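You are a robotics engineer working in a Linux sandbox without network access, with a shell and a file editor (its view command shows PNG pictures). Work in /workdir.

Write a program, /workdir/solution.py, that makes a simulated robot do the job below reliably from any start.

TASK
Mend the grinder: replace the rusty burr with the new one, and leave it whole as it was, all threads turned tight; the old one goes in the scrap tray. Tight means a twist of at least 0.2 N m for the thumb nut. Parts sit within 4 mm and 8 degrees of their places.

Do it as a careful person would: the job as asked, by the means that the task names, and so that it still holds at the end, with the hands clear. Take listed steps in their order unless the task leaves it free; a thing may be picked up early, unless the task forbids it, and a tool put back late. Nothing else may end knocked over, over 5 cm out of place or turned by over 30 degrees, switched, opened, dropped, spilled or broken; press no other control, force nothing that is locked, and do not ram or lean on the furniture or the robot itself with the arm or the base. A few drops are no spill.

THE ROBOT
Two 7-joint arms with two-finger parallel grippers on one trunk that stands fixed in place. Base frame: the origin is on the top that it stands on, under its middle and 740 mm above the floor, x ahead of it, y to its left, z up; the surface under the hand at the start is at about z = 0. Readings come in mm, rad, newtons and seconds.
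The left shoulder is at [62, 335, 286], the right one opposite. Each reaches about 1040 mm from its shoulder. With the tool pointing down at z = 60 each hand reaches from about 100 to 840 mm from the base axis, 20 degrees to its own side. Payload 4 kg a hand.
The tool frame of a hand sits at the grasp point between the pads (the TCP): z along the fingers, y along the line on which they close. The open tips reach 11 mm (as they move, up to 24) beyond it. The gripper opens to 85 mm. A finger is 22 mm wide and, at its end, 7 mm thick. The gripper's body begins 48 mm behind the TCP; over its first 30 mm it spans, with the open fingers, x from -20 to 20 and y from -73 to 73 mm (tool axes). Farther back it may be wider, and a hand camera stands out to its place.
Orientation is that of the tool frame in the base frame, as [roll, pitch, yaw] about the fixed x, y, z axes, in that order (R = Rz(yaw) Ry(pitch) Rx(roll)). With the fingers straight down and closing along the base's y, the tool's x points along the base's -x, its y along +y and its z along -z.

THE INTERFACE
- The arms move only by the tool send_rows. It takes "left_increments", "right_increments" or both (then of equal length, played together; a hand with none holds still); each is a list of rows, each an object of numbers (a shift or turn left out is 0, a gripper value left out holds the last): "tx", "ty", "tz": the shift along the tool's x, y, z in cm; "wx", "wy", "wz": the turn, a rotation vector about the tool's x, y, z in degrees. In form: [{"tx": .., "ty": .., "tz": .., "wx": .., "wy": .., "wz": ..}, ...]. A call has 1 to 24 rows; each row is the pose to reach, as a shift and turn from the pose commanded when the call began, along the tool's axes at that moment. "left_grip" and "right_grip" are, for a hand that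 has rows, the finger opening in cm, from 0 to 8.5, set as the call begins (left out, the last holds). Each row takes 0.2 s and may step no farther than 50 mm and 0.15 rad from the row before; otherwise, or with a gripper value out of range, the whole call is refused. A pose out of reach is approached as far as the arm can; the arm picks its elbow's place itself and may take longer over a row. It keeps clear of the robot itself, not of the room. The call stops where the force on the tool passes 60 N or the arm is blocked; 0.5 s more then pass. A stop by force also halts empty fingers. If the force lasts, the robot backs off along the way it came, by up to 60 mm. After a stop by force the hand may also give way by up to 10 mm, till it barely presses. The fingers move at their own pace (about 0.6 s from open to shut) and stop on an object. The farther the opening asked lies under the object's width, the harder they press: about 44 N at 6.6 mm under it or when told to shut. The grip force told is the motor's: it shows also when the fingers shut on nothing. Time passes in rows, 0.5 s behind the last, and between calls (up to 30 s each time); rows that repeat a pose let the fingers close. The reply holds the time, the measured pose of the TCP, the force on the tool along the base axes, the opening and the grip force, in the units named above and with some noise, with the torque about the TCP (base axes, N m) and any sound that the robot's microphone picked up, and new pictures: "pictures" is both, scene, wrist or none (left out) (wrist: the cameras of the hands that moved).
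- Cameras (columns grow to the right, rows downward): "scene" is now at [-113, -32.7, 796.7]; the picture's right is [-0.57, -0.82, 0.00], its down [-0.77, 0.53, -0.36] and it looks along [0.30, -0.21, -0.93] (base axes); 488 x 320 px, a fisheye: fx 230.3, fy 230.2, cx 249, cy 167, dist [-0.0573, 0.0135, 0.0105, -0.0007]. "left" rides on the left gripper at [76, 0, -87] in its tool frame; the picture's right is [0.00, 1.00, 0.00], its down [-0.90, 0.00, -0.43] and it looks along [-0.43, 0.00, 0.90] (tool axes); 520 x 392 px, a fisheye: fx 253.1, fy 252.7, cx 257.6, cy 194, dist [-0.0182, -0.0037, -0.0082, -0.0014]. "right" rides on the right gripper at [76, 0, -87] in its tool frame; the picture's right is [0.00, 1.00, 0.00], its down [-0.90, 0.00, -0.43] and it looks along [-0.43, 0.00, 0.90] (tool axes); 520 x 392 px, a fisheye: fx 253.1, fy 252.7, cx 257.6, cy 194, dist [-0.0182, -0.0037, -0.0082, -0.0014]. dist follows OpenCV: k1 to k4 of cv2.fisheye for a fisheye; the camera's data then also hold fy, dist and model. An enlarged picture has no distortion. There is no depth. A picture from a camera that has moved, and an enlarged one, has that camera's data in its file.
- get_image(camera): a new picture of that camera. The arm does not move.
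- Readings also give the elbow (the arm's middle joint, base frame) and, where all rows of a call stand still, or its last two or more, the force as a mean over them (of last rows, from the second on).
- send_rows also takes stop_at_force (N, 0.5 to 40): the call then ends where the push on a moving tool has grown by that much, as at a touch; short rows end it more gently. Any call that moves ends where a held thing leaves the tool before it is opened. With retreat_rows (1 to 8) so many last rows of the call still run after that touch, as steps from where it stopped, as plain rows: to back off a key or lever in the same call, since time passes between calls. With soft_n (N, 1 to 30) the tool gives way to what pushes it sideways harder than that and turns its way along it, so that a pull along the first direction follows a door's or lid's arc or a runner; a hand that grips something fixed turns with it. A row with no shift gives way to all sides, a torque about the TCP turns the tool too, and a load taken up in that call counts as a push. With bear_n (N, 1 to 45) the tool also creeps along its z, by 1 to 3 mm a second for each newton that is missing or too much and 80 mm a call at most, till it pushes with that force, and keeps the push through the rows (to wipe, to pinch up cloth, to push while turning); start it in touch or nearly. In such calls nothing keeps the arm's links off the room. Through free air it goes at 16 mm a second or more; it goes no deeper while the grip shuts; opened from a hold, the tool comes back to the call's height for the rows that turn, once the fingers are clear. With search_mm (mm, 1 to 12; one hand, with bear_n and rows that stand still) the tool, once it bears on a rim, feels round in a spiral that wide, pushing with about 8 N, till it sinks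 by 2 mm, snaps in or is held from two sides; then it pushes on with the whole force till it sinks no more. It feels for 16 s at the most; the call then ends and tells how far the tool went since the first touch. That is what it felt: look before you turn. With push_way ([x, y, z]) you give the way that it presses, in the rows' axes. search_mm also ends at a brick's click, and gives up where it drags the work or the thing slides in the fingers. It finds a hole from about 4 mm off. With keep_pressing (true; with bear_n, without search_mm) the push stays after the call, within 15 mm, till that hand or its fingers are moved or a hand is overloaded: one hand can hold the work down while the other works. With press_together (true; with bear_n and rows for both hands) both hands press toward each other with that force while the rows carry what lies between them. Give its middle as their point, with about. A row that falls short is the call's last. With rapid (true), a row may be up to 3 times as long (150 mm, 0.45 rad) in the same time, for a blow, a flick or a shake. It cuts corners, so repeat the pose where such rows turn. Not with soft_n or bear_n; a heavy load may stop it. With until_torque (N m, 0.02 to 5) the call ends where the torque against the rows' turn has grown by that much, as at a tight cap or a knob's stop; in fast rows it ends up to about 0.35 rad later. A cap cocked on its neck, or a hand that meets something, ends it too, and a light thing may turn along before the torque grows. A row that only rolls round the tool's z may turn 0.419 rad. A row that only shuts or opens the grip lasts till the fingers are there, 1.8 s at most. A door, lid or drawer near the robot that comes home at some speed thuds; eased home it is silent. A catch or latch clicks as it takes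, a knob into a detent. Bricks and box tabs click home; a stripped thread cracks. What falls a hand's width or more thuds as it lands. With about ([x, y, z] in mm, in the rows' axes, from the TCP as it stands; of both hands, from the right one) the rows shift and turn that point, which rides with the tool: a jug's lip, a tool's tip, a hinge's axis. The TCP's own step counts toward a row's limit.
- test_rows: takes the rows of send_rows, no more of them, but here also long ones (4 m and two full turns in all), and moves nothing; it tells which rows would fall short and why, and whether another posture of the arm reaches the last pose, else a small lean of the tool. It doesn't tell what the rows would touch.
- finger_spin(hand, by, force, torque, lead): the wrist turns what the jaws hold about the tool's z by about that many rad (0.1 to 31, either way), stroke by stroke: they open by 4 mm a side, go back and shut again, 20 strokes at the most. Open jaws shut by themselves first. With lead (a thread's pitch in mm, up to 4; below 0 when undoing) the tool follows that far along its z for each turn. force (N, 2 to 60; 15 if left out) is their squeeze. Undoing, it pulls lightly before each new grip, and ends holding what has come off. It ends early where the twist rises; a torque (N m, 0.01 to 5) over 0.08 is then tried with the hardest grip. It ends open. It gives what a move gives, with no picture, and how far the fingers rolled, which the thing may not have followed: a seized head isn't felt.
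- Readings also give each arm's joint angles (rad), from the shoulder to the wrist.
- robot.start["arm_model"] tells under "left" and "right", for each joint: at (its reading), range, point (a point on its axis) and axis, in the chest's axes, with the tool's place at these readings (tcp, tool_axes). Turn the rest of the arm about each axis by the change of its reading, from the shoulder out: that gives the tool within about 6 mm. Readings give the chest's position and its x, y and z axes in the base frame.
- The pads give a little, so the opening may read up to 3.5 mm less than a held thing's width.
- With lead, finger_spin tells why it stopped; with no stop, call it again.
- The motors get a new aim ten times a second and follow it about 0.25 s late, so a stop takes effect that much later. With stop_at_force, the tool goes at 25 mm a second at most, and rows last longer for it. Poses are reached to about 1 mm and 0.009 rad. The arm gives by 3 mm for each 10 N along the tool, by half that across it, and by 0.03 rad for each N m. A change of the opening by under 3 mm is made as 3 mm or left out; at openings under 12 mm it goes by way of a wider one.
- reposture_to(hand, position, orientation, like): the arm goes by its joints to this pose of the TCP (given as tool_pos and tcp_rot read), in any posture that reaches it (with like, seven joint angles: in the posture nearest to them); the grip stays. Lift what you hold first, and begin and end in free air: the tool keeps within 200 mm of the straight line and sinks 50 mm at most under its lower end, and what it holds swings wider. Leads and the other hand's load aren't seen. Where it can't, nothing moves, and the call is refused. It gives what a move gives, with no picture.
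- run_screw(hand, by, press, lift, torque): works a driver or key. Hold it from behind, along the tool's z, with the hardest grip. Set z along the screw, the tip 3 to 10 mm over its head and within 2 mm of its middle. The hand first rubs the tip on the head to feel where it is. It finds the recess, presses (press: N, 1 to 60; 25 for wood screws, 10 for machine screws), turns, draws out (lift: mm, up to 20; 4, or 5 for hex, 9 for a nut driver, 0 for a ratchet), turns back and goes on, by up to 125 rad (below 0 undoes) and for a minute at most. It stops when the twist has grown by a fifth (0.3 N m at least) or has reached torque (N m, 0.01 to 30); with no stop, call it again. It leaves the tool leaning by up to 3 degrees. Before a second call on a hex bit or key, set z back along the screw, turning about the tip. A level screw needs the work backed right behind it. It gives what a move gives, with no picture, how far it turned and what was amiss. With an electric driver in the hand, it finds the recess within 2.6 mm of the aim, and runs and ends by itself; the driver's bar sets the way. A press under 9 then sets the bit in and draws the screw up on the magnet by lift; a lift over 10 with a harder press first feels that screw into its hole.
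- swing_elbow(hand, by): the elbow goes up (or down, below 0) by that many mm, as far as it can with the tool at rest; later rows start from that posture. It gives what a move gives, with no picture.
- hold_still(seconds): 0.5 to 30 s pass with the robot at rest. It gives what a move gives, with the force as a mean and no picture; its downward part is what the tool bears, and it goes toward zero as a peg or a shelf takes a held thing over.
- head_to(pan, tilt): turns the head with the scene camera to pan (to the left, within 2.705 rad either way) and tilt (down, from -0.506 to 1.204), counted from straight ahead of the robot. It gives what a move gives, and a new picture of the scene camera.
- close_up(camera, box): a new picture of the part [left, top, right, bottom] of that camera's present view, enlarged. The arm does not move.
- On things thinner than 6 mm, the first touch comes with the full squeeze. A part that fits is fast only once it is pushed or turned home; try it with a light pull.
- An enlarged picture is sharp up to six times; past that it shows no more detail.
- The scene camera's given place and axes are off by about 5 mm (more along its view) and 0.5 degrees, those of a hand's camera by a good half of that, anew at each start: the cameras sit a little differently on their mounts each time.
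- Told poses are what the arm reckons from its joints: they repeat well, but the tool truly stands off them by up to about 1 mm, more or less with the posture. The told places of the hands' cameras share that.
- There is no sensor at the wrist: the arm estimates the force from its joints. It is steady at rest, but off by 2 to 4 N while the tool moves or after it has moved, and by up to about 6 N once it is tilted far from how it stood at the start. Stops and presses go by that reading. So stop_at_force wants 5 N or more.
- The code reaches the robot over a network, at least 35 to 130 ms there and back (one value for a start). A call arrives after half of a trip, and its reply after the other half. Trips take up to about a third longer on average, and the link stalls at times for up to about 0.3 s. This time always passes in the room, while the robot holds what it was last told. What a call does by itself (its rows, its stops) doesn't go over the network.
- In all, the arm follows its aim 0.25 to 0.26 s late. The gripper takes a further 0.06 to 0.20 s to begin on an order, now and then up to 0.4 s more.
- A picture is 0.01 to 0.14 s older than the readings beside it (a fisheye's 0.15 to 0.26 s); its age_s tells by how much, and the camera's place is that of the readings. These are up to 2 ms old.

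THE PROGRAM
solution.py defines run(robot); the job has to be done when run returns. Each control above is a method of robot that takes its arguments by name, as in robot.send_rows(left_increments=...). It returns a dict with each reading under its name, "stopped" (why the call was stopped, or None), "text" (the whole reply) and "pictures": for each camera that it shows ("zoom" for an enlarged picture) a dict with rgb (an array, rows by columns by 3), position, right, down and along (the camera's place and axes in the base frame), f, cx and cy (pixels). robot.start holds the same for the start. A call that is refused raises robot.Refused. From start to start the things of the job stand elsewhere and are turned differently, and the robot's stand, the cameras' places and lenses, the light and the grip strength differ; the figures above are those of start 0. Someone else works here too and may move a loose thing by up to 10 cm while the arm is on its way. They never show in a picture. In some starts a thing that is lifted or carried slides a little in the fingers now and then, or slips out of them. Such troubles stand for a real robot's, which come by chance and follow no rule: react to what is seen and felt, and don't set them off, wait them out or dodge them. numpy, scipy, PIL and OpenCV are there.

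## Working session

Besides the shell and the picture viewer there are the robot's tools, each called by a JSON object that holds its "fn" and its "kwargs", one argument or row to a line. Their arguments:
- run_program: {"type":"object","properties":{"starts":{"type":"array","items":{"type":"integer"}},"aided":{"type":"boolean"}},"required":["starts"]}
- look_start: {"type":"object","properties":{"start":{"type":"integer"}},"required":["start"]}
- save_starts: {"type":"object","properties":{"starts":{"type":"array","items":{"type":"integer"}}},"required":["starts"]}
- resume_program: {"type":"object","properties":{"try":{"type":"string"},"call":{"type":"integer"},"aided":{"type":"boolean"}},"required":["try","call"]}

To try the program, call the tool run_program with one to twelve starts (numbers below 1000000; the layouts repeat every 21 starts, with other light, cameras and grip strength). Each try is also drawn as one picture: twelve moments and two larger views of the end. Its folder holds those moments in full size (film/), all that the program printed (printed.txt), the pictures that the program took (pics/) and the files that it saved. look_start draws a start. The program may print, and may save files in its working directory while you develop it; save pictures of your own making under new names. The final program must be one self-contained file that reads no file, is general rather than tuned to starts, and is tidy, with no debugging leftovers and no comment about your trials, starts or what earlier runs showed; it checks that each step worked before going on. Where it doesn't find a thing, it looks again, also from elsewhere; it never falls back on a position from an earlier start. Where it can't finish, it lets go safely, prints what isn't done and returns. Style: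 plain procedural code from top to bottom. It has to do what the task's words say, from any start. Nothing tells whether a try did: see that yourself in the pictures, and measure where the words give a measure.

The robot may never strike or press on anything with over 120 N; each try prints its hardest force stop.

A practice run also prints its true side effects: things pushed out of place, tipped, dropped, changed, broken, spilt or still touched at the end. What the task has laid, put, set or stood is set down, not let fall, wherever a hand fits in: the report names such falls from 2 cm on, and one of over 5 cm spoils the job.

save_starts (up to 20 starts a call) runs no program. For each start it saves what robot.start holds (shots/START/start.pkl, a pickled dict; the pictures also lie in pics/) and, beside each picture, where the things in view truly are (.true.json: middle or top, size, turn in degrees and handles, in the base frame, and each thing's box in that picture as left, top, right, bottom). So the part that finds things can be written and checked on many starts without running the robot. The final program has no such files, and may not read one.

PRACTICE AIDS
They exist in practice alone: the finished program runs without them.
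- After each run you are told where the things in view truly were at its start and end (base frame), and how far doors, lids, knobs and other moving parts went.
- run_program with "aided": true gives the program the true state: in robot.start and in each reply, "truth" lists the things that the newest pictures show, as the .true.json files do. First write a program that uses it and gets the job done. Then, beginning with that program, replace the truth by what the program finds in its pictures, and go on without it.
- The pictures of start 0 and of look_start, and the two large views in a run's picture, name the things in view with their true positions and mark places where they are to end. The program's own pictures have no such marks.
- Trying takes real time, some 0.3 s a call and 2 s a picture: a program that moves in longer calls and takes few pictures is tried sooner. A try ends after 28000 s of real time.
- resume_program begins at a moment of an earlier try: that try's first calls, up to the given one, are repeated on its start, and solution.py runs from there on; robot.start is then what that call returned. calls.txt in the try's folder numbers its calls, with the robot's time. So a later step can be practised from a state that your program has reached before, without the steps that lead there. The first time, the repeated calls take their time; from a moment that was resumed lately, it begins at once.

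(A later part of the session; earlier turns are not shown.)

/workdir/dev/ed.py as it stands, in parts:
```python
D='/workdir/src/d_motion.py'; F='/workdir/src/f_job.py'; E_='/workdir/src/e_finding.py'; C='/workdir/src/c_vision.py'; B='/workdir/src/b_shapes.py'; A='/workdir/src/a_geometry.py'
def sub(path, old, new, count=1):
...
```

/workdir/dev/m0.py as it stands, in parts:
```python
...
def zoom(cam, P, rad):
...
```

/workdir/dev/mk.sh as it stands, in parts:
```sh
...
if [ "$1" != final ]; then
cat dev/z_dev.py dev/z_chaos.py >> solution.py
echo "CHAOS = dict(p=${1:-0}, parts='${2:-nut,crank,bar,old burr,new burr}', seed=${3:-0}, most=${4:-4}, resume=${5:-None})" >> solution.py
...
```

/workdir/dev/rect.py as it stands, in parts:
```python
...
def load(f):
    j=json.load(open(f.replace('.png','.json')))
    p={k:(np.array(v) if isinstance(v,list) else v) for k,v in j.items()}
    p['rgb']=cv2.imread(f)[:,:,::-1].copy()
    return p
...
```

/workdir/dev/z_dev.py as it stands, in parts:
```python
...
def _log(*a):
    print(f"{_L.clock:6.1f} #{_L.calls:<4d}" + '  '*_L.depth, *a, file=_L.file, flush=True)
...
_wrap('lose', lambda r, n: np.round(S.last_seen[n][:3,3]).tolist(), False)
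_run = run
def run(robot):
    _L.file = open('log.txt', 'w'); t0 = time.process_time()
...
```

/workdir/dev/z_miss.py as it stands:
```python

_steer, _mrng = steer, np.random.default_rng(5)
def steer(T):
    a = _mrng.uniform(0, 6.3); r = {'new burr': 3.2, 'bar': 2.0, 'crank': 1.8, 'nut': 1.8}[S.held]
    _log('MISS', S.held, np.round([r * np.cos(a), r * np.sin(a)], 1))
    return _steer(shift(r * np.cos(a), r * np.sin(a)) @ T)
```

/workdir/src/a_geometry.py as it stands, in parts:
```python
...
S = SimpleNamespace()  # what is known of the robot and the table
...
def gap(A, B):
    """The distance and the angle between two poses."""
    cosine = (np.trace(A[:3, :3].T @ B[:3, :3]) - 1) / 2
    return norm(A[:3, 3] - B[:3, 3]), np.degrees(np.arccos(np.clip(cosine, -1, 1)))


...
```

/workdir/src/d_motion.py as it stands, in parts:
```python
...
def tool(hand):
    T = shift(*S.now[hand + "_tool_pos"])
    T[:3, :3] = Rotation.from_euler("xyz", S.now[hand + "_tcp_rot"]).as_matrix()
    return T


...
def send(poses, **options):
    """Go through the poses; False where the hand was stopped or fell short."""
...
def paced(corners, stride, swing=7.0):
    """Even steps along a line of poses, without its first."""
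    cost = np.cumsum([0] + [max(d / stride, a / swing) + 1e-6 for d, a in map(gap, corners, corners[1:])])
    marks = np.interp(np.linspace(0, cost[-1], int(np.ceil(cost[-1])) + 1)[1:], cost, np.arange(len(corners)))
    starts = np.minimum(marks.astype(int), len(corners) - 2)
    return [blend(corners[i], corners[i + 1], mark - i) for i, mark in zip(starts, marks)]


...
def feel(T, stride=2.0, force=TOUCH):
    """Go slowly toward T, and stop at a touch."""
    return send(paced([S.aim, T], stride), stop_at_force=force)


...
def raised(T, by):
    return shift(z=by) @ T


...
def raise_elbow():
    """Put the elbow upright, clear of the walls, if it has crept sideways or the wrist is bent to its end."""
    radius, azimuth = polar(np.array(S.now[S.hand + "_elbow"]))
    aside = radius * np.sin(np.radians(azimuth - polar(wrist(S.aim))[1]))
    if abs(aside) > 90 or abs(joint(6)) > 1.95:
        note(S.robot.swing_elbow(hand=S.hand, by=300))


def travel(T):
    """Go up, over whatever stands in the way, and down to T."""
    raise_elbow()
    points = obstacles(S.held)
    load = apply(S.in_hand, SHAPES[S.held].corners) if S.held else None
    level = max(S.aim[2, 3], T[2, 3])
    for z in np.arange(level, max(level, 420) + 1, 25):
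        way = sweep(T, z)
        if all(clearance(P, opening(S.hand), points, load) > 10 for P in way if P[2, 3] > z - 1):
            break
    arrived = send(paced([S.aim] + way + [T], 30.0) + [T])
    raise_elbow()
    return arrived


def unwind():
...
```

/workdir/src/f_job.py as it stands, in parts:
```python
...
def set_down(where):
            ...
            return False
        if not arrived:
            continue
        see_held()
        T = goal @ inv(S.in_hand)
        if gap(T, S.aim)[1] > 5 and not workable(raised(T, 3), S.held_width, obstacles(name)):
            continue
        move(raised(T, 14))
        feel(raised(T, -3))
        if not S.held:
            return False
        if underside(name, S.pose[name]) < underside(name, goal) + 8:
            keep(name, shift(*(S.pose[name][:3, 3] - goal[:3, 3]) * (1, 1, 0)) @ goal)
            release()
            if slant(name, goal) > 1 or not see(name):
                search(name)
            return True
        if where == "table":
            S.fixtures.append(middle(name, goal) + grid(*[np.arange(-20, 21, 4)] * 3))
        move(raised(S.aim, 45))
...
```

View /workdir/pics/n1006.png

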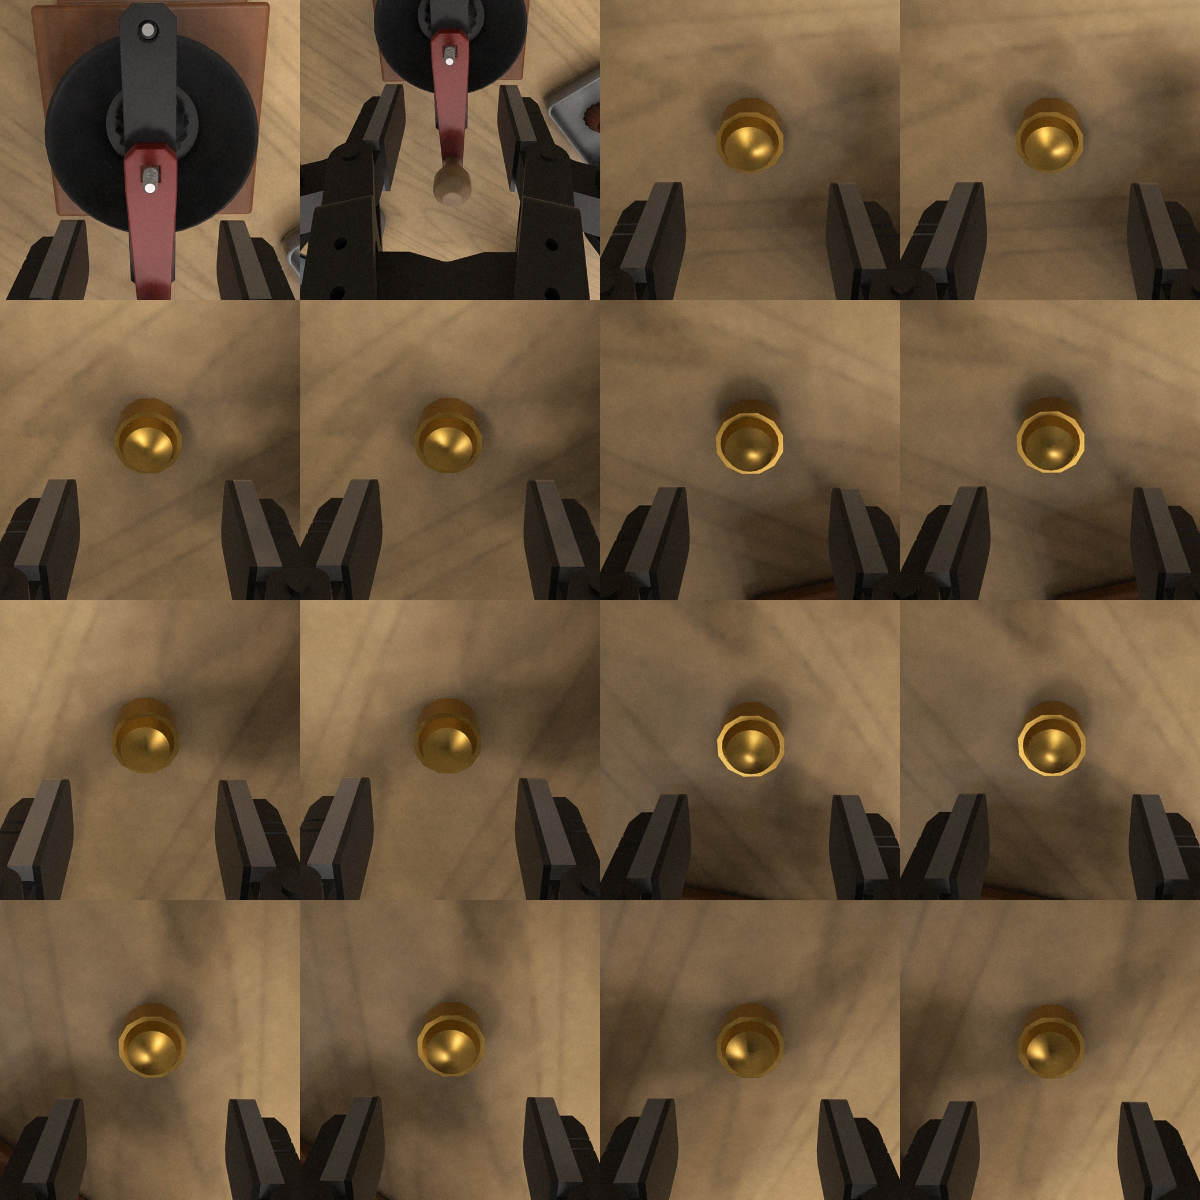

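{"fn": "run_program", "kwargs": {
  "starts": [1006,1001],
  "aided": true
}}

```text
start 1006: the program ran to its end; ended at 607 s after 360 calls; force stops 0; side effects: none; picture: runs/052_start1006/film.png
truly, at the start (base frame, mm): coffee grinder middle [363.0, 117.0, 88.0], turned -138.0 degrees; new burr middle [194.0, -154.0, 24.0], turned 94.0 degrees; bridge bar middle [365.0, 114.0, 148.0], turned -138.0 degrees; grinder crank middle [334.0, 86.0, 174.0], turned -138.0 degrees; thumb nut middle [365.0, 114.0, 173.0], turned -138.0 degrees; rusty burr middle [365.0, 114.0, 118.0], turned -138.0 degrees; scrap top [370.0, -128.0, 4.0], turned 78.0 degrees; leaflet middle [605.0, -158.0, 133.0], turned -99.0 degrees; scrap tray middle [370.0, -128.0, 13.0], turned 78.0 degrees
truly, at the end (base frame, mm): coffee grinder middle [363.0, 117.0, 88.0], turned -138.0 degrees; new burr middle [365.0, 114.0, 118.0], turned 124.0 degrees; bridge bar middle [365.0, 114.0, 148.0], turned -138.0 degrees; grinder crank middle [334.0, 87.0, 173.0], turned -138.0 degrees; thumb nut middle [365.0, 115.0, 173.0], turned 104.0 degrees; rusty burr middle [369.0, -128.0, 28.0], turned -157.0 degrees; scrap top [370.0, -128.0, 4.0], turned 78.0 degrees
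The nut has slipped out of the fingers.
Done: the new burr is in, the nut is tight and the rusty burr is in the tray.

start 1001: the program ran to its end; ended at 570 s after 344 calls; force stops 0; side effects: none; picture: runs/052_start1001/film.png
truly, at the start (base frame, mm): coffee grinder middle [260.0, 199.0, 88.0], turned -88.0 degrees; new burr middle [291.0, 1.0, 24.0], turned 91.0 degrees; bridge bar middle [263.0, 199.0, 148.0], turned -88.0 degrees; grinder crank middle [264.0, 157.0, 174.0], turned -88.0 degrees; thumb nut middle [263.0, 199.0, 173.0], turned -88.0 degrees; rusty burr middle [263.0, 199.0, 118.0], turned -88.0 degrees; scrap top [215.0, -239.0, 4.0], turned -84.0 degrees; leaflet middle [544.0, -118.0, 133.0], turned -105.0 degrees; scrap tray middle [215.0, -239.0, 13.0], turned -84.0 degrees
truly, at the end (base frame, mm): coffee grinder middle [260.0, 199.0, 88.0], turned -88.0 degrees; new burr middle [264.0, 199.0, 118.0], turned 108.0 degrees; bridge bar middle [264.0, 199.0, 148.0], turned -88.0 degrees; grinder crank middle [264.0, 158.0, 173.0], turned -89.0 degrees; thumb nut middle [263.0, 199.0, 173.0], turned 162.0 degrees; rusty burr middle [215.0, -240.0, 28.0], turned -126.0 degrees; scrap top [215.0, -239.0, 4.0], turned -84.0 degrees; scrap tray middle [215.0, -239.0, 13.0], turned -84.0 degrees; leaflet middle [544.0, -118.0, 133.0], turned -105.0 degrees
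Done: the new burr is in, the nut is tight and the rusty burr is in the tray.
```

```bash
cd /workdir; cat > solution.py <<'E'
import numpy as np
def run(robot):
    r = robot.start
    print(r['text'][:1500])
    for k in range(2):
        r = robot.send_rows(left_increments=[dict(tz=0.0)]*3)
        print(r['left_tool_pos'], r['left_contact_force'])
E
python3 - <<'E'
import json,glob,numpy as np
for p in sorted(glob.glob('/workdir/runs/051_start1006/pics/*.json'))[-24:]:
    j=json.load(open(p)); print(p[-13:], j.get('position'), j.get('along'))
E
```

```text
273_zoom.json [420.1, 164.2, 312.5] [-0.3181, -0.2752, -0.9072]
274_zoom.json [420.2, 164.2, 312.5] [-0.3181, -0.2753, -0.9072]
279_zoom.json [314.5, -52.2, 172.5] [-0.3836, 0.193, -0.9032]
288_zoom.json [420.1, 164.8, 310.6] [-0.3206, -0.2821, -0.9043]
289_zoom.json [420.1, 164.7, 310.7] [-0.3206, -0.282, -0.9043]
290_zoom.json [420.2, 164.6, 310.7] [-0.3207, -0.2821, -0.9042]
297_zoom.json [420.6, 163.5, 265.5] [-0.3128, -0.2782, -0.9083]
301_zoom.json [420.9, 160.9, 322.9] [-0.3162, -0.2731, -0.9085]
302_zoom.json [420.9, 161.0, 322.9] [-0.3161, -0.2731, -0.9085]
303_zoom.json [420.9, 161.0, 323.0] [-0.3161, -0.2731, -0.9085]
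308_zoom.json [528.9, 230.3, 171.7] [-0.4296, 0.0351, -0.9023]
317_zoom.json [529.1, 230.1, 172.0] [-0.4294, 0.0349, -0.9024]
327_zoom.json [516.0, 193.4, 171.6] [-0.3552, 0.2413, -0.9031]
336_zoom.json [516.2, 193.2, 171.9] [-0.358, 0.2383, -0.9028]
346_zoom.json [521.3, 268.7, 171.3] [-0.3881, -0.1856, -0.9027]
355_zoom.json [521.2, 268.6, 171.2] [-0.3878, -0.1856, -0.9028]
365_zoom.json [485.4, 167.3, 171.2] [-0.1862, 0.3897, -0.9019]
374_zoom.json [486.7, 167.3, 171.4] [-0.1866, 0.3876, -0.9028]
385_zoom.json [496.5, 298.8, 171.3] [-0.2457, -0.3551, -0.9019]
394_zoom.json [495.5, 299.9, 171.4] [-0.2423, -0.3571, -0.9021]
404_zoom.json [457.2, 312.7, 171.4] [-0.026, -0.4307, -0.9021]
414_zoom.json [457.9, 312.8, 171.2] [-0.0314, -0.4297, -0.9025]
423_zoom.json [419.8, 305.5, 170.9] [0.1816, -0.39, -0.9027]
432_zoom.json [420.7, 305.1, 170.8] [0.1789, -0.3917, -0.9026]
```

{"fn": "resume_program", "kwargs": {
  "try": "051_start1006",
  "call": 258
}}

```text
start 1006: the program ran to its end; ended at 428 s after 2 calls; force stops 0; side effects: cm crank is still touched; picture: runs/053_start1006/film.png
truly, at the start (base frame, mm): coffee grinder middle [363.0, 117.0, 88.0], turned -138.0 degrees; new burr middle [194.0, -154.0, 24.0], turned 94.0 degrees; bridge bar middle [365.0, 114.0, 148.0], turned -138.0 degrees; grinder crank middle [334.0, 86.0, 174.0], turned -138.0 degrees; thumb nut middle [365.0, 114.0, 173.0], turned -138.0 degrees; rusty burr middle [365.0, 114.0, 118.0], turned -138.0 degrees; scrap top [370.0, -128.0, 4.0], turned 78.0 degrees; leaflet middle [605.0, -158.0, 133.0], turned -99.0 degrees; scrap tray middle [370.0, -128.0, 13.0], turned 78.0 degrees
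truly, at the end (base frame, mm): coffee grinder middle [363.0, 117.0, 88.0], turned -138.0 degrees; new burr middle [365.0, 115.0, 118.0], turned 139.0 degrees; bridge bar middle [365.0, 114.0, 148.0], turned -138.0 degrees; grinder crank middle [334.0, 86.0, 174.0], turned -138.0 degrees; thumb nut middle [452.0, 239.0, 12.0], turned 162.0 degrees; rusty burr middle [368.0, -128.0, 28.0], turned -169.0 degrees; scrap top [370.0, -128.0, 4.0], turned 78.0 degrees; scrap tray middle [370.0, -128.0, 13.0], turned 78.0 degrees; leaflet middle [605.0, -158.0, 133.0], turned -99.0 degrees
clock: 425.3
left_tool_pos: [365.0, 113.9, 176.8]
left_tcp_rot: [3.14, -0.016, 0.728]
left_contact_force: [-0.7, 3.5, 5.2]
left_mean force: [-1.69, -2.51, 7.46]
left_moment: [-0.11, -0.09, 0.16]
left_gripper_width: 21.8
left_grasp_force: 32.4
left_joint angles: [1.0, 0.328, 0.482, 1.96, -0.175, 0.89, -1.157]
left_elbow: [140.0, 217.1, 683.0]
right_tool_pos: [341.9, -335.0, 419.8]
right_tcp_rot: [3.138, -0.002, 0.002]
right_contact_force: [-0.3, -1.1, -0.8]
right_mean force: [-0.3, -1.03, -0.91]
right_moment: [0.19, -0.07, 0.07]
right_gripper_width: 85.0
right_grasp_force: 0.0
right_joint angles: [-0.115, -0.073, -0.086, 1.567, -0.003, 1.646, 0.031]
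right_elbow: [27.9, -332.1, 705.2]
left joints allow a turn about the tool's z of: [5.76, -2.967]
the left tool went since the first touch: [0.3, -0.3, -0.7]
chest position: [-0.0, 0.0, 285.6]
chest axes: [[1.0, 0.0, 0.0001], [0.0, 1.0, 0.0], [-0.0001, 0.0, 1.0]]
head pan, tilt: [0.0, 1.1]
[364.9, 113.8, 176.8] [-0.9, 3.2, 4.8]
[364.9, 113.7, 176.8] [-1.1, 3.1, 5.0]
```

```bash
cd /workdir; python3 - <<'E'
import glob,cv2,json,numpy as np
sel=[]
for p in sorted(glob.glob('/workdir/runs/051_start1001/pics/*zoom.json')):
    j=json.load(open(p))
    if j['position'][1]<-130 and j['position'][2]<600: sel.append(p[:-4]+'png'); print(p[-13:],j['position'])
ims=[cv2.resize(cv2.imread(p),(400,400)) for p in sel]
cv2.imwrite('/workdir/pics/t1001.png',np.hstack(ims))
E
ls runs/051_start1001/film
```

```text
048_zoom.json [287.4, -229.2, 212.4]
208_zoom.json [235.1, -311.8, 190.5]
209_zoom.json [235.1, -311.9, 190.8]
215_zoom.json [234.2, -313.4, 203.3]
00_0s.png
01_21s.png
02_50s.png
03_75s.png
04_100s.png
05_125s.png
06_181s.png
07_231s.png
08_287s.png
09_359s.png
10_471s.png
11_573s.png
```

View /workdir/pics/t1001.png

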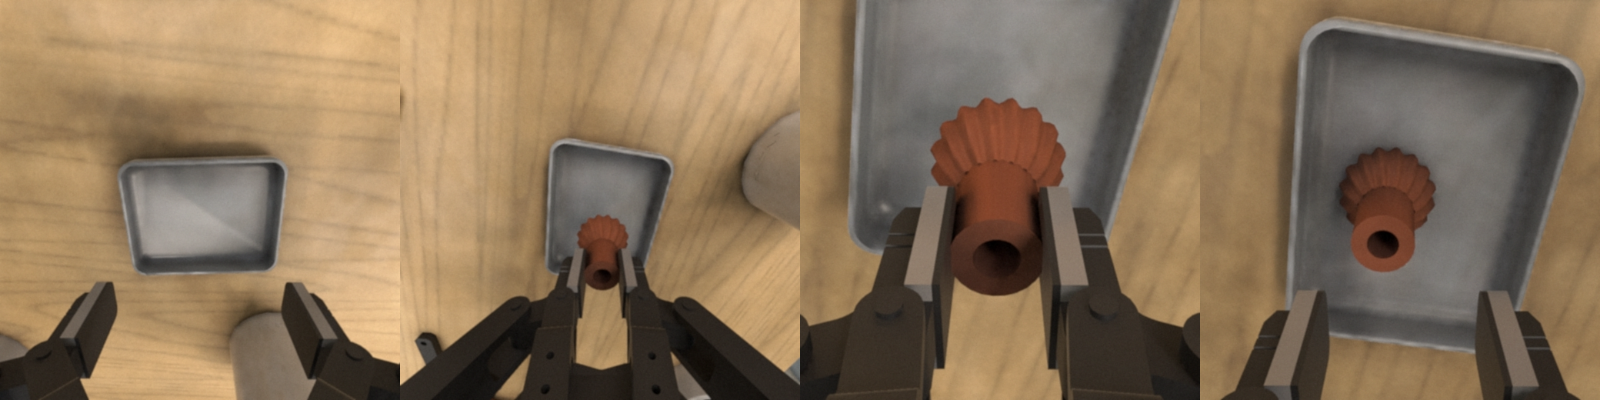

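View /workdir/runs/051_start1001/film.png

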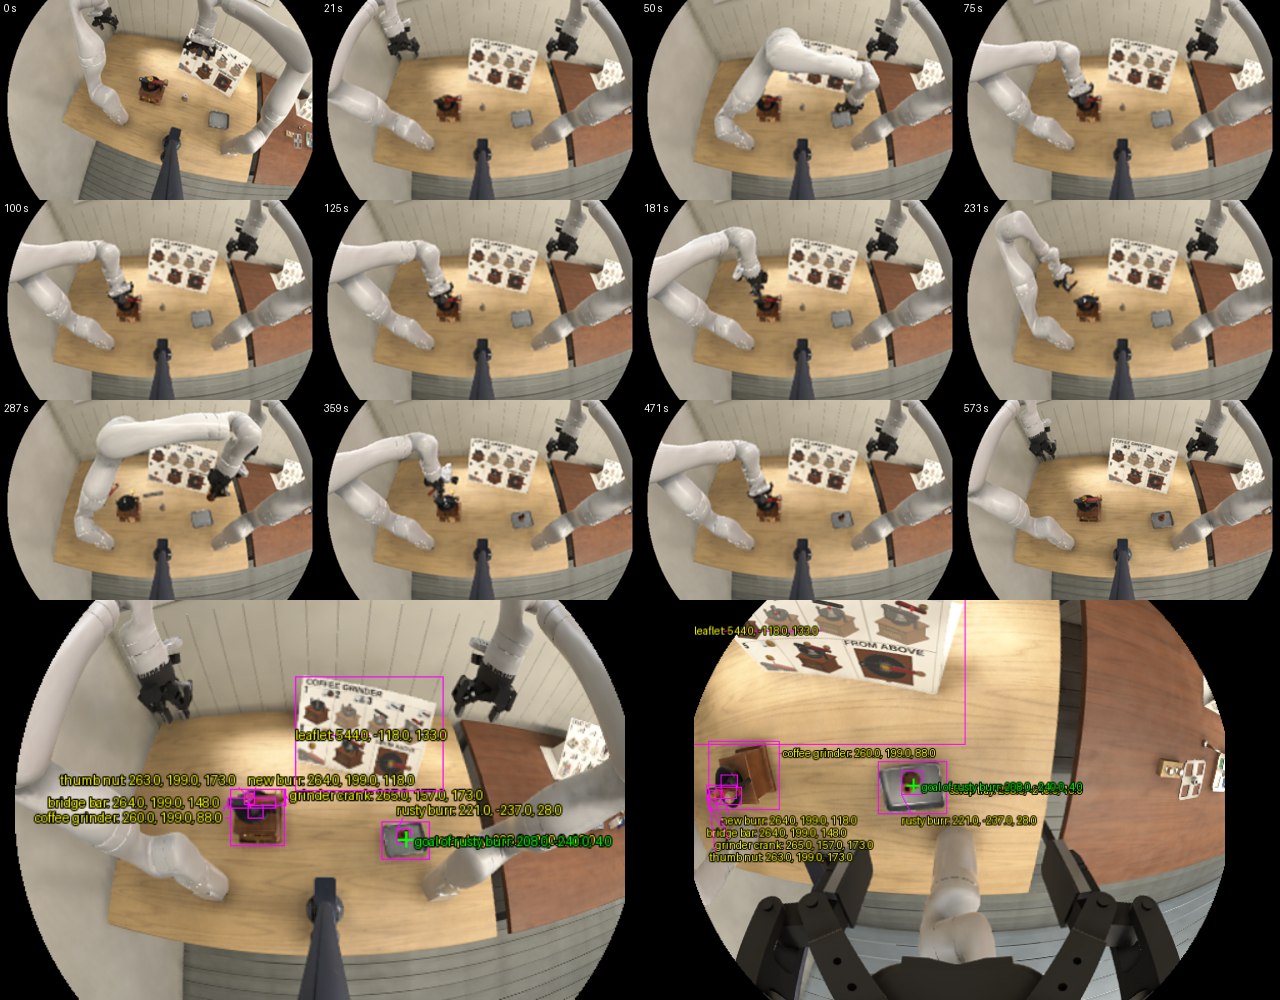

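```bash
cd /workdir; awk '$2>278 && $2<312' runs/051_start1001/calls.txt | tr '\n' ';'; echo; awk '$2>278 && $2<312' runs/052_start1001/calls.txt | tr '\n' ';'; echo; grep -A22 "bring(old burr" runs/052_start1001/log.txt | cut -c1-200
cat > solution.py <<'E'
def run(robot):
    r = robot.start
    print(r['left_tool_pos'], r['left_tcp_rot'], r['left_contact_force'], r['left_gripper_width'], r['stopped'])
    robot.get_image(camera='left')
E
```

```text
171 281.4 s send_rows;172 281.6 s test_rows;173 287.1 s send_rows;174 289.5 s send_rows;175 289.6 s close_up;176 289.9 s close_up;177 291.4 s send_rows;178 293.7 s send_rows;179 295.1 s send_rows;180 296.7 s send_rows;181 297.7 s send_rows;182 297.8 s close_up;183 298.4 s test_rows;184 298.5 s test_rows;185 299.3 s send_rows;186 301.9 s send_rows;187 302.0 s close_up;188 303.2 s send_rows;189 304.4 s send_rows;190 306.6 s send_rows;191 307.6 s send_rows;192 309.8 s send_rows;193 309.9 s test_rows;
171 279.6 s send_rows;172 279.8 s test_rows;173 285.3 s send_rows;174 287.7 s send_rows;175 287.8 s close_up;176 288.1 s close_up;177 289.6 s send_rows;178 291.9 s send_rows;179 293.3 s send_rows;180 294.9 s send_rows;181 295.9 s send_rows;182 296.0 s close_up;183 296.6 s test_rows;184 296.6 s test_rows;185 297.4 s send_rows;186 300.1 s send_rows;187 300.1 s close_up;188 301.4 s send_rows;189 302.6 s send_rows;190 304.7 s send_rows;191 305.9 s send_rows;192 308.1 s send_rows;193 308.2 s test_rows;194 311.6 s send_rows;195 311.7 s close_up;196 311.8 s close_up;
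 263.5 #159  bring(old burr,tray)
 263.5 #161    plan(old burr,tray) -> tray w22 lean 0 twist -9 grip [-0.0, 0.0, 54.7]
 267.9 #165      fit body left[164, 165] q=0.60 e=0.60 c=0.71 [263.4, 199.0, -0.0] h-88 t0.0 [true d[3.4, 0.0, -0.0] h-88 t0]
 267.9 #166      fit old burr left[166] q=0.58 e=0.58 c=0.98 [263.6, 199.0, 94.4] h-93 t0.1 [true d[0.6, -0.0, 0.4] h-88 t0]
 279.6 #171      feel True aim [263.6, 198.9, 242.7] off [0.66, -0.02, 0.05] F [0.3, -0.8, -1.4]
 279.6 #171    pick(old burr,22) -> True w=22.0 N=40.8
 279.6 #171    set_down(tray)
 287.7 #175      fit tray left[175] q=0.74 e=0.74 c=0.96 [215.2, -239.5, 0.0] h97 t0.0 [true d[0.2, -0.5, -0.5] h-84 t0]
 287.7 #176        fit old burr left[176] held q=0.55 e=0.55 c=0.97 [215.8, -239.6, 48.6] h-120 t0.7 [true d[0.7, -0.3, -0.4] h-126 t0]
 287.7 #176      see_held() -> True in hand [-0.01, -0.23, 55.01] tilt 0.6
 291.9 #178      feel True aim [215.8, -240.6, 56.0] off [-0.42, -0.28, 2.99] F [-0.2, 1.9, 4.7]
 295.9 #182      fit old burr left[182] q=0.59 e=0.59 c=0.98 [215.6, -240.5, 4.0] h-115 t0.0 [true d[0.6, -0.5, 0.0] h-126 t0]
 295.9 #182  bring(new burr,shaft)
 295.9 #184    plan(new burr,shaft) -> shaft w22 lean 0 twist 8 grip [0.0, 0.0, 54.7]
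 300.1 #187      fit new burr left[187] q=0.50 e=0.50 c=0.28 [290.9, 0.2, -0.0] h-4 t0.0 [true d[-0.1, -0.8, -0.0] h91 t0]
 308.1 #192      feel True aim [290.9, 0.2, 84.7] off [0.32, -0.12, 0.1] F [-0.8, 1.2, -2.1]
 308.1 #192    pick(new burr,22) -> True w=22.0 N=40.4
 308.1 #192    insert()
 311.6 #196      fit body left[195, 196] q=0.59 e=0.59 c=0.92 [263.5, 198.8, -0.0] h-88 t0.0 [true d[3.5, -0.2, -0.0] h-88 t0]
 311.6 #197        fit new burr left[197] held q=0.57 e=0.57 c=0.49 [262.6, 199.8, 198.0] h12 t0.3 [true d[-0.5, -0.2, -0.0] h108 t0]
 311.6 #197      see_held() -> True in hand [-1.22, -0.03, 54.83] tilt 0.3
 314.3 #198        feel True aim [264.7, 197.9, 233.8] off [-0.06, 0.19, -0.23] F [-0.5, 0.4, -0.1]
 314.3 #198      steer() -> err [-0.06, 0.19, -0.23] bias [0.0, 0.0] ang 0.28
```

{"fn": "resume_program", "kwargs": {
  "try": "051_start1001",
  "call": 177
}}

```text
start 1001: the program ran to its end; ended at 291 s after 1 calls; force stops 0; side effects: cm burr old is still touched; picture: runs/054_start1001/film.png
truly, at the start (base frame, mm): coffee grinder middle [260.0, 199.0, 88.0], turned -88.0 degrees; new burr middle [291.0, 1.0, 24.0], turned 91.0 degrees; bridge bar middle [263.0, 199.0, 148.0], turned -88.0 degrees; grinder crank middle [264.0, 157.0, 174.0], turned -88.0 degrees; thumb nut middle [263.0, 199.0, 173.0], turned -88.0 degrees; rusty burr middle [263.0, 199.0, 118.0], turned -88.0 degrees; scrap top [215.0, -239.0, 4.0], turned -84.0 degrees; leaflet middle [544.0, -118.0, 133.0], turned -105.0 degrees; scrap tray middle [215.0, -239.0, 13.0], turned -84.0 degrees
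truly, at the end (base frame, mm): coffee grinder middle [260.0, 199.0, 88.0], turned -89.0 degrees; new burr middle [291.0, 1.0, 24.0], turned 91.0 degrees; bridge bar middle [390.0, 60.0, 5.0], turned -79.0 degrees; grinder crank middle [430.0, 341.0, 21.0], turned -39.0 degrees; thumb nut middle [409.0, 200.0, 12.0], turned -145.0 degrees; rusty burr middle [215.0, -239.0, 42.0], turned -110.0 degrees; scrap top [215.0, -239.0, 4.0], turned -84.0 degrees; scrap tray middle [215.0, -239.0, 13.0], turned -84.0 degrees; leaflet middle [544.0, -118.0, 133.0], turned -105.0 degrees
[215.0, -239.1, 73.5] [-3.138, 0.01, -1.316] [-0.5, 0.5, -0.5] 21.5 None
```

{"fn": "resume_program", "kwargs": {
  "try": "051_start1001",
  "call": 178
}}

```text
start 1001: the program ran to its end; ended at 294 s after 1 calls; force stops 0; side effects: cm burr old is still touched; picture: runs/055_start1001/film.png
truly, at the start (base frame, mm): coffee grinder middle [260.0, 199.0, 88.0], turned -88.0 degrees; new burr middle [291.0, 1.0, 24.0], turned 91.0 degrees; bridge bar middle [263.0, 199.0, 148.0], turned -88.0 degrees; grinder crank middle [264.0, 157.0, 174.0], turned -88.0 degrees; thumb nut middle [263.0, 199.0, 173.0], turned -88.0 degrees; rusty burr middle [263.0, 199.0, 118.0], turned -88.0 degrees; scrap top [215.0, -239.0, 4.0], turned -84.0 degrees; leaflet middle [544.0, -118.0, 133.0], turned -105.0 degrees; scrap tray middle [215.0, -239.0, 13.0], turned -84.0 degrees
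truly, at the end (base frame, mm): coffee grinder middle [260.0, 199.0, 88.0], turned -89.0 degrees; new burr middle [291.0, 1.0, 24.0], turned 91.0 degrees; bridge bar middle [390.0, 60.0, 5.0], turned -79.0 degrees; grinder crank middle [430.0, 341.0, 21.0], turned -39.0 degrees; thumb nut middle [409.0, 200.0, 12.0], turned -145.0 degrees; rusty burr middle [215.0, -239.0, 28.0], turned -110.0 degrees; scrap top [215.0, -239.0, 4.0], turned -84.0 degrees; scrap tray middle [215.0, -239.0, 13.0], turned -84.0 degrees; leaflet middle [544.0, -118.0, 133.0], turned -105.0 degrees
[215.1, -238.7, 59.7] [-3.14, 0.008, -1.316] [-0.5, 1.9, 4.7] 21.5 None
```

{"fn": "resume_program", "kwargs": {
  "try": "051_start1001",
  "call": 179
}}

```text
start 1001: the program ran to its end; ended at 295 s after 1 calls; force stops 0; side effects: cm burr old is still touched; picture: runs/056_start1001/film.png
truly, at the start (base frame, mm): coffee grinder middle [260.0, 199.0, 88.0], turned -88.0 degrees; new burr middle [291.0, 1.0, 24.0], turned 91.0 degrees; bridge bar middle [263.0, 199.0, 148.0], turned -88.0 degrees; grinder crank middle [264.0, 157.0, 174.0], turned -88.0 degrees; thumb nut middle [263.0, 199.0, 173.0], turned -88.0 degrees; rusty burr middle [263.0, 199.0, 118.0], turned -88.0 degrees; scrap top [215.0, -239.0, 4.0], turned -84.0 degrees; leaflet middle [544.0, -118.0, 133.0], turned -105.0 degrees; scrap tray middle [215.0, -239.0, 13.0], turned -84.0 degrees
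truly, at the end (base frame, mm): coffee grinder middle [260.0, 199.0, 88.0], turned -89.0 degrees; new burr middle [291.0, 1.0, 24.0], turned 91.0 degrees; bridge bar middle [390.0, 60.0, 5.0], turned -79.0 degrees; grinder crank middle [430.0, 341.0, 21.0], turned -39.0 degrees; thumb nut middle [409.0, 200.0, 12.0], turned -145.0 degrees; rusty burr middle [221.0, -237.0, 28.0], turned -110.0 degrees; scrap top [208.0, -240.0, 4.0], turned -84.0 degrees; scrap tray middle [208.0, -240.0, 13.0], turned -84.0 degrees; leaflet middle [544.0, -118.0, 133.0], turned -105.0 degrees
[215.2, -238.4, 59.6] [-3.138, 0.01, -1.316] [-0.1, 0.1, -0.3] 34.8 None
```

```bash
cd /workdir; python3 - <<'E'
def sub(p,a,b):
    s=open(p).read(); assert s.count(a)==1,(p,a,s.count(a)); open(p,'w').write(s.replace(a,b))
D,F='src/d_motion.py','src/f_job.py'
sub(D,"""    arrived = send(paced([S.aim] + way + [T], 30.0) + [T])
    raise_elbow()
""","""    arrived = send(paced([S.aim] + way + [T], 30.0) + [T])
    raise_elbow()
    if np.greater(gap(S.aim, tool(S.hand)), (1.5, 1.0)).any():  # in free air, this is an offset that a touch has left in the aim
        S.aim = tool(S.hand)
""")
sub(F,"""        feel(raised(T, -3))
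        if not S.held:
""","""        feel(raised(T, -3))
        send([raised(S.aim, max(0, tool(S.hand)[2, 3] - S.aim[2, 3]))])  # take the load off before letting go
        if not S.held:
""")
sub('dev/z_dev.py',"_run = run\n","""_travel = travel
def travel(T):
    r = _travel(T)
    if r: _log('travelgap', *np.round(gap(T, tool(S.hand)), 2), *np.round(tool(S.hand)[:3, 3] - T[:3, 3], 2), 'RESYNC' if gap(T, S.aim)[0] > 0 else '')
    return r
_release = release
def release():
    if S.held: _log('release', S.held, 'F', S.now['left_contact_force'], 'off', np.round(tool(S.hand)[:3, 3] - S.aim[:3, 3], 2).tolist())
    _release()
_run = run
""")
E
dev/mk.sh 0; cat dev/z_miss.py >> solution.py; sed -n 1,40p dev/z_chaos.py | cut -c1-200
```

```text
1666 solution.py

# ---- development: injected drops, saved states and resuming
import copy
_C = SimpleNamespace(rng=None, at=None, states={}, step=0, drops=0)
_send, _lift = send, lift
def lift(name):
    if _C.rng is None: _C.rng = np.random.default_rng(int(abs(S.pose['body'][:2, 3]).sum() * 1000) + CHAOS['seed'])
    _C.at = None
    if CHAOS['parts'] == 'one': CHAOS['parts'] = str(_C.rng.choice(['nut', 'crank', 'bar', 'old burr,new burr']))
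    if _C.drops < CHAOS['most'] and name in CHAOS['parts'] and _C.rng.random() < CHAOS['p']:
        _C.at = _L.clock + (_C.rng.uniform(1.0, 5.5) if _C.rng.random() < 0.8 else _C.rng.uniform(5, 11))
    return _lift(name)
def send(poses, **options):
    if not S.held: _C.at = None
    if _C.at is None or len(poses) < 2: return _send(poses, **options)
    if CHAOS['p'] > 1:
        off = np.array([norm((P @ S.in_hand)[:2, 3] - S.pose['body'][:2, 3]) for P in poses])
        ks = [k for k in range(len(poses) - 1) if 8 < off[k + 1] < 65]
        if not ks: return _send(poses, **options)
        k = int(_C.rng.choice(ks)); P = blend(poses[k], poses[k + 1], _C.rng.random()); poses = poses[:k + 1] + [P] * 3; k += 2
    elif _L.clock + 0.2 * len(poses) < _C.at: return _send(poses, **options)
    else: k = int(np.clip((_C.at - _L.clock) / 0.2, 0, len(poses) - 2))
    _C.at = None; name = S.held
    if k and not _send(poses[:k], **options): return False
    if not S.held: return False
    _C.drops += 1
    _log(f'CHAOS drop {name} from', np.round(S.pose[name][:3, 3] - S.pose['body'][:3, 3]).tolist())
    _send(poses[k:k + 3], left_grip=(S.held_width + 6) / 10)
    grip(0)
    if S.held: lose(S.held)
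    return False
def _snapshot():
    _C.states[_L.calls] = (_C.step, copy.deepcopy({k: v for k, v in vars(S).items() if k not in ('robot', 'now')}))
_plan, _search = plan, search
def plan(name, where):
    _snapshot(); return _plan(name, where)
def search(name):
    if name in FALLEN and 'body' in S.pose and not S.held: _snapshot()
    _search(name)
    t = _L.truth.get(_N[name])
```

{"fn": "run_program", "kwargs": {
  "starts": [400,401,402,403,404,405,406,407,408,409],
  "aided": true
}}

```text
start 400: the program ran to its end; ended at 609 s after 360 calls; force stops 0; side effects: none; picture: runs/057_start400/film.png
truly, at the start (base frame, mm): coffee grinder middle [293.0, -6.0, 88.0], turned 57.0 degrees; new burr middle [404.0, -175.0, 24.0], turned 126.0 degrees; bridge bar middle [290.0, -5.0, 148.0], turned 57.0 degrees; grinder crank middle [313.0, 31.0, 174.0], turned 57.0 degrees; thumb nut middle [290.0, -5.0, 173.0], turned 57.0 degrees; rusty burr middle [290.0, -5.0, 118.0], turned 57.0 degrees; scrap top [552.0, 92.0, 4.0], turned 11.0 degrees; leaflet middle [575.0, 270.0, 133.0], turned -1.0 degrees; scrap tray middle [552.0, 92.0, 13.0], turned 11.0 degrees
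truly, at the end (base frame, mm): coffee grinder middle [293.0, -7.0, 88.0], turned 57.0 degrees; new burr middle [291.0, -5.0, 118.0], turned 145.0 degrees; bridge bar middle [291.0, -5.0, 148.0], turned 57.0 degrees; grinder crank middle [313.0, 31.0, 173.0], turned 57.0 degrees; thumb nut middle [291.0, -5.0, 173.0], turned -46.0 degrees; rusty burr middle [552.0, 91.0, 28.0], turned 78.0 degrees; scrap top [552.0, 92.0, 4.0], turned 11.0 degrees; leaflet middle [575.0, 270.0, 133.0], turned -1.0 degrees
Done: the new burr is in, the nut is tight and the rusty burr is in the tray.

start 401: the program ran to its end; ended at 581 s after 352 calls; force stops 0; side effects: none; picture: runs/057_start401/film.png
truly, at the start (base frame, mm): coffee grinder middle [201.0, 109.0, 88.0], turned -85.0 degrees; new burr middle [356.0, 65.0, 24.0], turned 107.0 degrees; bridge bar middle [204.0, 109.0, 148.0], turned -85.0 degrees; grinder crank middle [208.0, 67.0, 174.0], turned -85.0 degrees; thumb nut middle [204.0, 109.0, 173.0], turned -85.0 degrees; rusty burr middle [204.0, 109.0, 118.0], turned -85.0 degrees; scrap top [352.0, -128.0, 4.0], turned -176.0 degrees; scrap tray middle [352.0, -128.0, 13.0], turned -176.0 degrees; leaflet middle [623.0, 19.0, 133.0], turned -80.0 degrees
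truly, at the end (base frame, mm): coffee grinder middle [201.0, 109.0, 88.0], turned -85.0 degrees; new burr middle [205.0, 109.0, 118.0], turned 96.0 degrees; bridge bar middle [205.0, 109.0, 148.0], turned -85.0 degrees; grinder crank middle [208.0, 67.0, 173.0], turned -85.0 degrees; thumb nut middle [204.0, 109.0, 173.0], turned 163.0 degrees; rusty burr middle [352.0, -128.0, 28.0], turned -79.0 degrees; scrap top [352.0, -128.0, 4.0], turned -176.0 degrees
Done: the new burr is in, the nut is tight and the rusty burr is in the tray.

start 402: the program ran to its end; ended at 638 s after 377 calls; force stops 0; side effects: none; picture: runs/057_start402/film.png
truly, at the start (base frame, mm): coffee grinder middle [195.0, 154.0, 88.0], turned -113.0 degrees; new burr middle [373.0, 70.0, 24.0], turned -101.0 degrees; bridge bar middle [198.0, 153.0, 148.0], turned -113.0 degrees; grinder crank middle [181.0, 114.0, 174.0], turned -113.0 degrees; thumb nut middle [198.0, 153.0, 173.0], turned -113.0 degrees; rusty burr middle [198.0, 153.0, 118.0], turned -113.0 degrees; scrap top [230.0, -113.0, 4.0], turned 155.0 degrees; leaflet middle [602.0, -153.0, 133.0], turned -81.0 degrees; scrap tray middle [230.0, -113.0, 13.0], turned 155.0 degrees
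truly, at the end (base frame, mm): coffee grinder middle [195.0, 155.0, 88.0], turned -113.0 degrees; new burr middle [198.0, 153.0, 118.0], turned -66.0 degrees; bridge bar middle [198.0, 154.0, 148.0], turned -113.0 degrees; grinder crank middle [182.0, 115.0, 173.0], turned -114.0 degrees; thumb nut middle [198.0, 153.0, 173.0], turned 143.0 degrees; rusty burr middle [229.0, -113.0, 28.0], turned -117.0 degrees; scrap top [230.0, -113.0, 4.0], turned 155.0 degrees
Done: the new burr is in, the nut is tight and the rusty burr is in the tray.

start 403: the program ran to its end; ended at 620 s after 369 calls; force stops 0; side effects: none; picture: runs/057_start403/film.png
truly, at the start (base frame, mm): coffee grinder middle [245.0, 115.0, 88.0], turned -81.0 degrees; new burr middle [464.0, 155.0, 24.0], turned -59.0 degrees; bridge bar middle [248.0, 116.0, 148.0], turned -81.0 degrees; grinder crank middle [255.0, 74.0, 174.0], turned -81.0 degrees; thumb nut middle [248.0, 116.0, 173.0], turned -81.0 degrees; rusty burr middle [248.0, 116.0, 118.0], turned -81.0 degrees; scrap top [448.0, 9.0, 4.0], turned 89.0 degrees; scrap tray middle [448.0, 9.0, 13.0], turned 89.0 degrees; leaflet middle [652.0, -109.0, 133.0], turned -98.0 degrees
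truly, at the end (base frame, mm): coffee grinder middle [245.0, 116.0, 88.0], turned -82.0 degrees; new burr middle [248.0, 116.0, 118.0], turned -90.0 degrees; bridge bar middle [248.0, 117.0, 148.0], turned -82.0 degrees; grinder crank middle [254.0, 75.0, 173.0], turned -82.0 degrees; thumb nut middle [248.0, 116.0, 173.0], turned 173.0 degrees; rusty burr middle [449.0, 9.0, 28.0], turned -81.0 degrees; scrap top [448.0, 9.0, 4.0], turned 89.0 degrees
The bar has slipped out of the fingers.
Done: the new burr is in, the nut is tight and the rusty burr is in the tray.

start 404: the program ran to its end; ended at 638 s after 408 calls; force stops 0; side effects: none; picture: runs/057_start404/film.png
truly, at the start (base frame, mm): coffee grinder middle [320.0, 172.0, 88.0], turned -43.0 degrees; new burr middle [134.0, 21.0, 24.0], turned -26.0 degrees; bridge bar middle [322.0, 175.0, 148.0], turned -43.0 degrees; grinder crank middle [353.0, 146.0, 174.0], turned -43.0 degrees; thumb nut middle [322.0, 175.0, 173.0], turned -43.0 degrees; rusty burr middle [322.0, 175.0, 118.0], turned -43.0 degrees; scrap top [360.0, -219.0, 4.0], turned -74.0 degrees; scrap tray middle [360.0, -219.0, 13.0], turned -74.0 degrees; leaflet middle [674.0, -103.0, 133.0], turned -86.0 degrees
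truly, at the end (base frame, mm): coffee grinder middle [320.0, 172.0, 88.0], turned -43.0 degrees; new burr middle [323.0, 175.0, 118.0], turned -51.0 degrees; bridge bar middle [322.0, 175.0, 148.0], turned -43.0 degrees; grinder crank middle [353.0, 146.0, 173.0], turned -44.0 degrees; thumb nut middle [322.0, 175.0, 173.0], turned -148.0 degrees; rusty burr middle [361.0, -222.0, 28.0], turned -84.0 degrees; scrap top [360.0, -219.0, 4.0], turned -74.0 degrees; scrap tray middle [360.0, -219.0, 13.0], turned -74.0 degrees
Done: the new burr is in, the nut is tight and the rusty burr is in the tray.

start 405: the program ran to its end; ended at 597 s after 345 calls; force stops 0; side effects: none; picture: runs/057_start405/film.png
truly, at the start (base frame, mm): coffee grinder middle [425.0, 228.0, 88.0], turned -106.0 degrees; new burr middle [212.0, 50.0, 24.0], turned -119.0 degrees; bridge bar middle [428.0, 227.0, 148.0], turned -106.0 degrees; grinder crank middle [417.0, 186.0, 174.0], turned -106.0 degrees; thumb nut middle [428.0, 227.0, 173.0], turned -106.0 degrees; rusty burr middle [428.0, 227.0, 118.0], turned -106.0 degrees; scrap top [273.0, -202.0, 4.0], turned -67.0 degrees; leaflet middle [674.0, -112.0, 133.0], turned -91.0 degrees
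truly, at the end (base frame, mm): coffee grinder middle [425.0, 228.0, 88.0], turned -106.0 degrees; new burr middle [429.0, 227.0, 118.0], turned -43.0 degrees; bridge bar middle [428.0, 227.0, 148.0], turned -106.0 degrees; grinder crank middle [417.0, 186.0, 173.0], turned -105.0 degrees; thumb nut middle [428.0, 227.0, 173.0], turned 120.0 degrees; rusty burr middle [276.0, -201.0, 28.0], turned -146.0 degrees; scrap top [273.0, -202.0, 4.0], turned -67.0 degrees; scrap tray middle [273.0, -202.0, 13.0], turned -67.0 degrees
Done: the new burr is in, the nut is tight and the rusty burr is in the tray.

start 406: the program ran to its end; ended at 610 s after 354 calls; force stops 0; side effects: none; picture: runs/057_start406/film.png
truly, at the start (base frame, mm): coffee grinder middle [287.0, 228.0, 88.0], turned -89.0 degrees; new burr middle [140.0, 5.0, 24.0], turned -40.0 degrees; bridge bar middle [291.0, 228.0, 148.0], turned -89.0 degrees; grinder crank middle [292.0, 186.0, 174.0], turned -89.0 degrees; thumb nut middle [291.0, 228.0, 173.0], turned -89.0 degrees; rusty burr middle [291.0, 228.0, 118.0], turned -89.0 degrees; scrap top [286.0, -97.0, 4.0], turned -27.0 degrees; leaflet middle [573.0, -54.0, 133.0], turned -76.0 degrees; scrap tray middle [286.0, -97.0, 13.0], turned -27.0 degrees
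truly, at the end (base frame, mm): coffee grinder middle [287.0, 228.0, 88.0], turned -89.0 degrees; new burr middle [291.0, 228.0, 118.0], turned 14.0 degrees; bridge bar middle [290.0, 228.0, 148.0], turned -89.0 degrees; grinder crank middle [291.0, 186.0, 173.0], turned -89.0 degrees; thumb nut middle [290.0, 228.0, 173.0], turned 161.0 degrees; rusty burr middle [287.0, -97.0, 28.0], turned -131.0 degrees; scrap top [286.0, -97.0, 4.0], turned -27.0 degrees
Done: the new burr is in, the nut is tight and the rusty burr is in the tray.

start 407: the program ran to its end; ended at 658 s after 406 calls; force stops 0; side effects: none; picture: runs/057_start407/film.png
truly, at the start (base frame, mm): coffee grinder middle [305.0, 162.0, 88.0], turned -77.0 degrees; new burr middle [286.0, -31.0, 24.0], turned -17.0 degrees; bridge bar middle [308.0, 163.0, 148.0], turned -77.0 degrees; grinder crank middle [318.0, 122.0, 174.0], turned -77.0 degrees; thumb nut middle [308.0, 163.0, 173.0], turned -77.0 degrees; rusty burr middle [308.0, 163.0, 118.0], turned -77.0 degrees; scrap top [285.0, -158.0, 4.0], turned 99.0 degrees; leaflet middle [598.0, -159.0, 133.0], turned -86.0 degrees; scrap tray middle [285.0, -158.0, 13.0], turned 99.0 degrees
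truly, at the end (base frame, mm): coffee grinder middle [305.0, 162.0, 88.0], turned -77.0 degrees; new burr middle [308.0, 162.0, 118.0], turned 20.0 degrees; bridge bar middle [308.0, 162.0, 148.0], turned -77.0 degrees; grinder crank middle [317.0, 122.0, 173.0], turned -77.0 degrees; thumb nut middle [308.0, 163.0, 173.0], turned 177.0 degrees; rusty burr middle [285.0, -158.0, 28.0], turned -114.0 degrees; scrap top [285.0, -158.0, 4.0], turned 99.0 degrees
The nut has slipped out of the fingers.
Done: the new burr is in, the nut is tight and the rusty burr is in the tray.

start 408: the program ran to its end; ended at 615 s after 364 calls; force stops 0; side effects: none; picture: runs/057_start408/film.png
truly, at the start (base frame, mm): coffee grinder middle [279.0, 253.0, 88.0], turned -35.0 degrees; new burr middle [88.0, 229.0, 24.0], turned -10.0 degrees; bridge bar middle [281.0, 255.0, 148.0], turned -35.0 degrees; grinder crank middle [315.0, 231.0, 174.0], turned -35.0 degrees; thumb nut middle [281.0, 255.0, 173.0], turned -35.0 degrees; rusty burr middle [281.0, 255.0, 118.0], turned -35.0 degrees; scrap top [163.0, -21.0, 4.0], turned -135.0 degrees; leaflet middle [431.0, -74.0, 133.0], turned -95.0 degrees
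truly, at the end (base frame, mm): coffee grinder middle [278.0, 253.0, 88.0], turned -36.0 degrees; new burr middle [281.0, 256.0, 118.0], turned 2.0 degrees; bridge bar middle [280.0, 257.0, 148.0], turned -36.0 degrees; grinder crank middle [314.0, 231.0, 173.0], turned -36.0 degrees; thumb nut middle [280.0, 256.0, 173.0], turned -149.0 degrees; rusty burr middle [164.0, -21.0, 28.0], turned -95.0 degrees; scrap top [163.0, -21.0, 4.0], turned -135.0 degrees; leaflet middle [431.0, -74.0, 133.0], turned -95.0 degrees
Done: the new burr is in, the nut is tight and the rusty burr is in the tray.

start 409: the program ran to its end; ended at 597 s after 350 calls; force stops 0; side effects: none; picture: runs/057_start409/film.png
truly, at the start (base frame, mm): coffee grinder middle [302.0, 198.0, 88.0], turned -82.0 degrees; new burr middle [158.0, 64.0, 24.0], turned -76.0 degrees; bridge bar middle [305.0, 199.0, 148.0], turned -82.0 degrees; grinder crank middle [311.0, 157.0, 174.0], turned -82.0 degrees; thumb nut middle [305.0, 199.0, 173.0], turned -82.0 degrees; rusty burr middle [305.0, 199.0, 118.0], turned -82.0 degrees; scrap top [304.0, -161.0, 4.0], turned -84.0 degrees; leaflet middle [506.0, -1.0, 133.0], turned -89.0 degrees; scrap tray middle [304.0, -161.0, 13.0], turned -84.0 degrees
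truly, at the end (base frame, mm): coffee grinder middle [302.0, 199.0, 88.0], turned -82.0 degrees; new burr middle [305.0, 199.0, 118.0], turned -22.0 degrees; bridge bar middle [305.0, 199.0, 148.0], turned -81.0 degrees; grinder crank middle [311.0, 158.0, 173.0], turned -82.0 degrees; thumb nut middle [305.0, 199.0, 173.0], turned 171.0 degrees; rusty burr middle [305.0, -161.0, 28.0], turned -104.0 degrees; scrap top [304.0, -161.0, 4.0], turned -84.0 degrees
Done: the new burr is in, the nut is tight and the rusty burr is in the tray.
```

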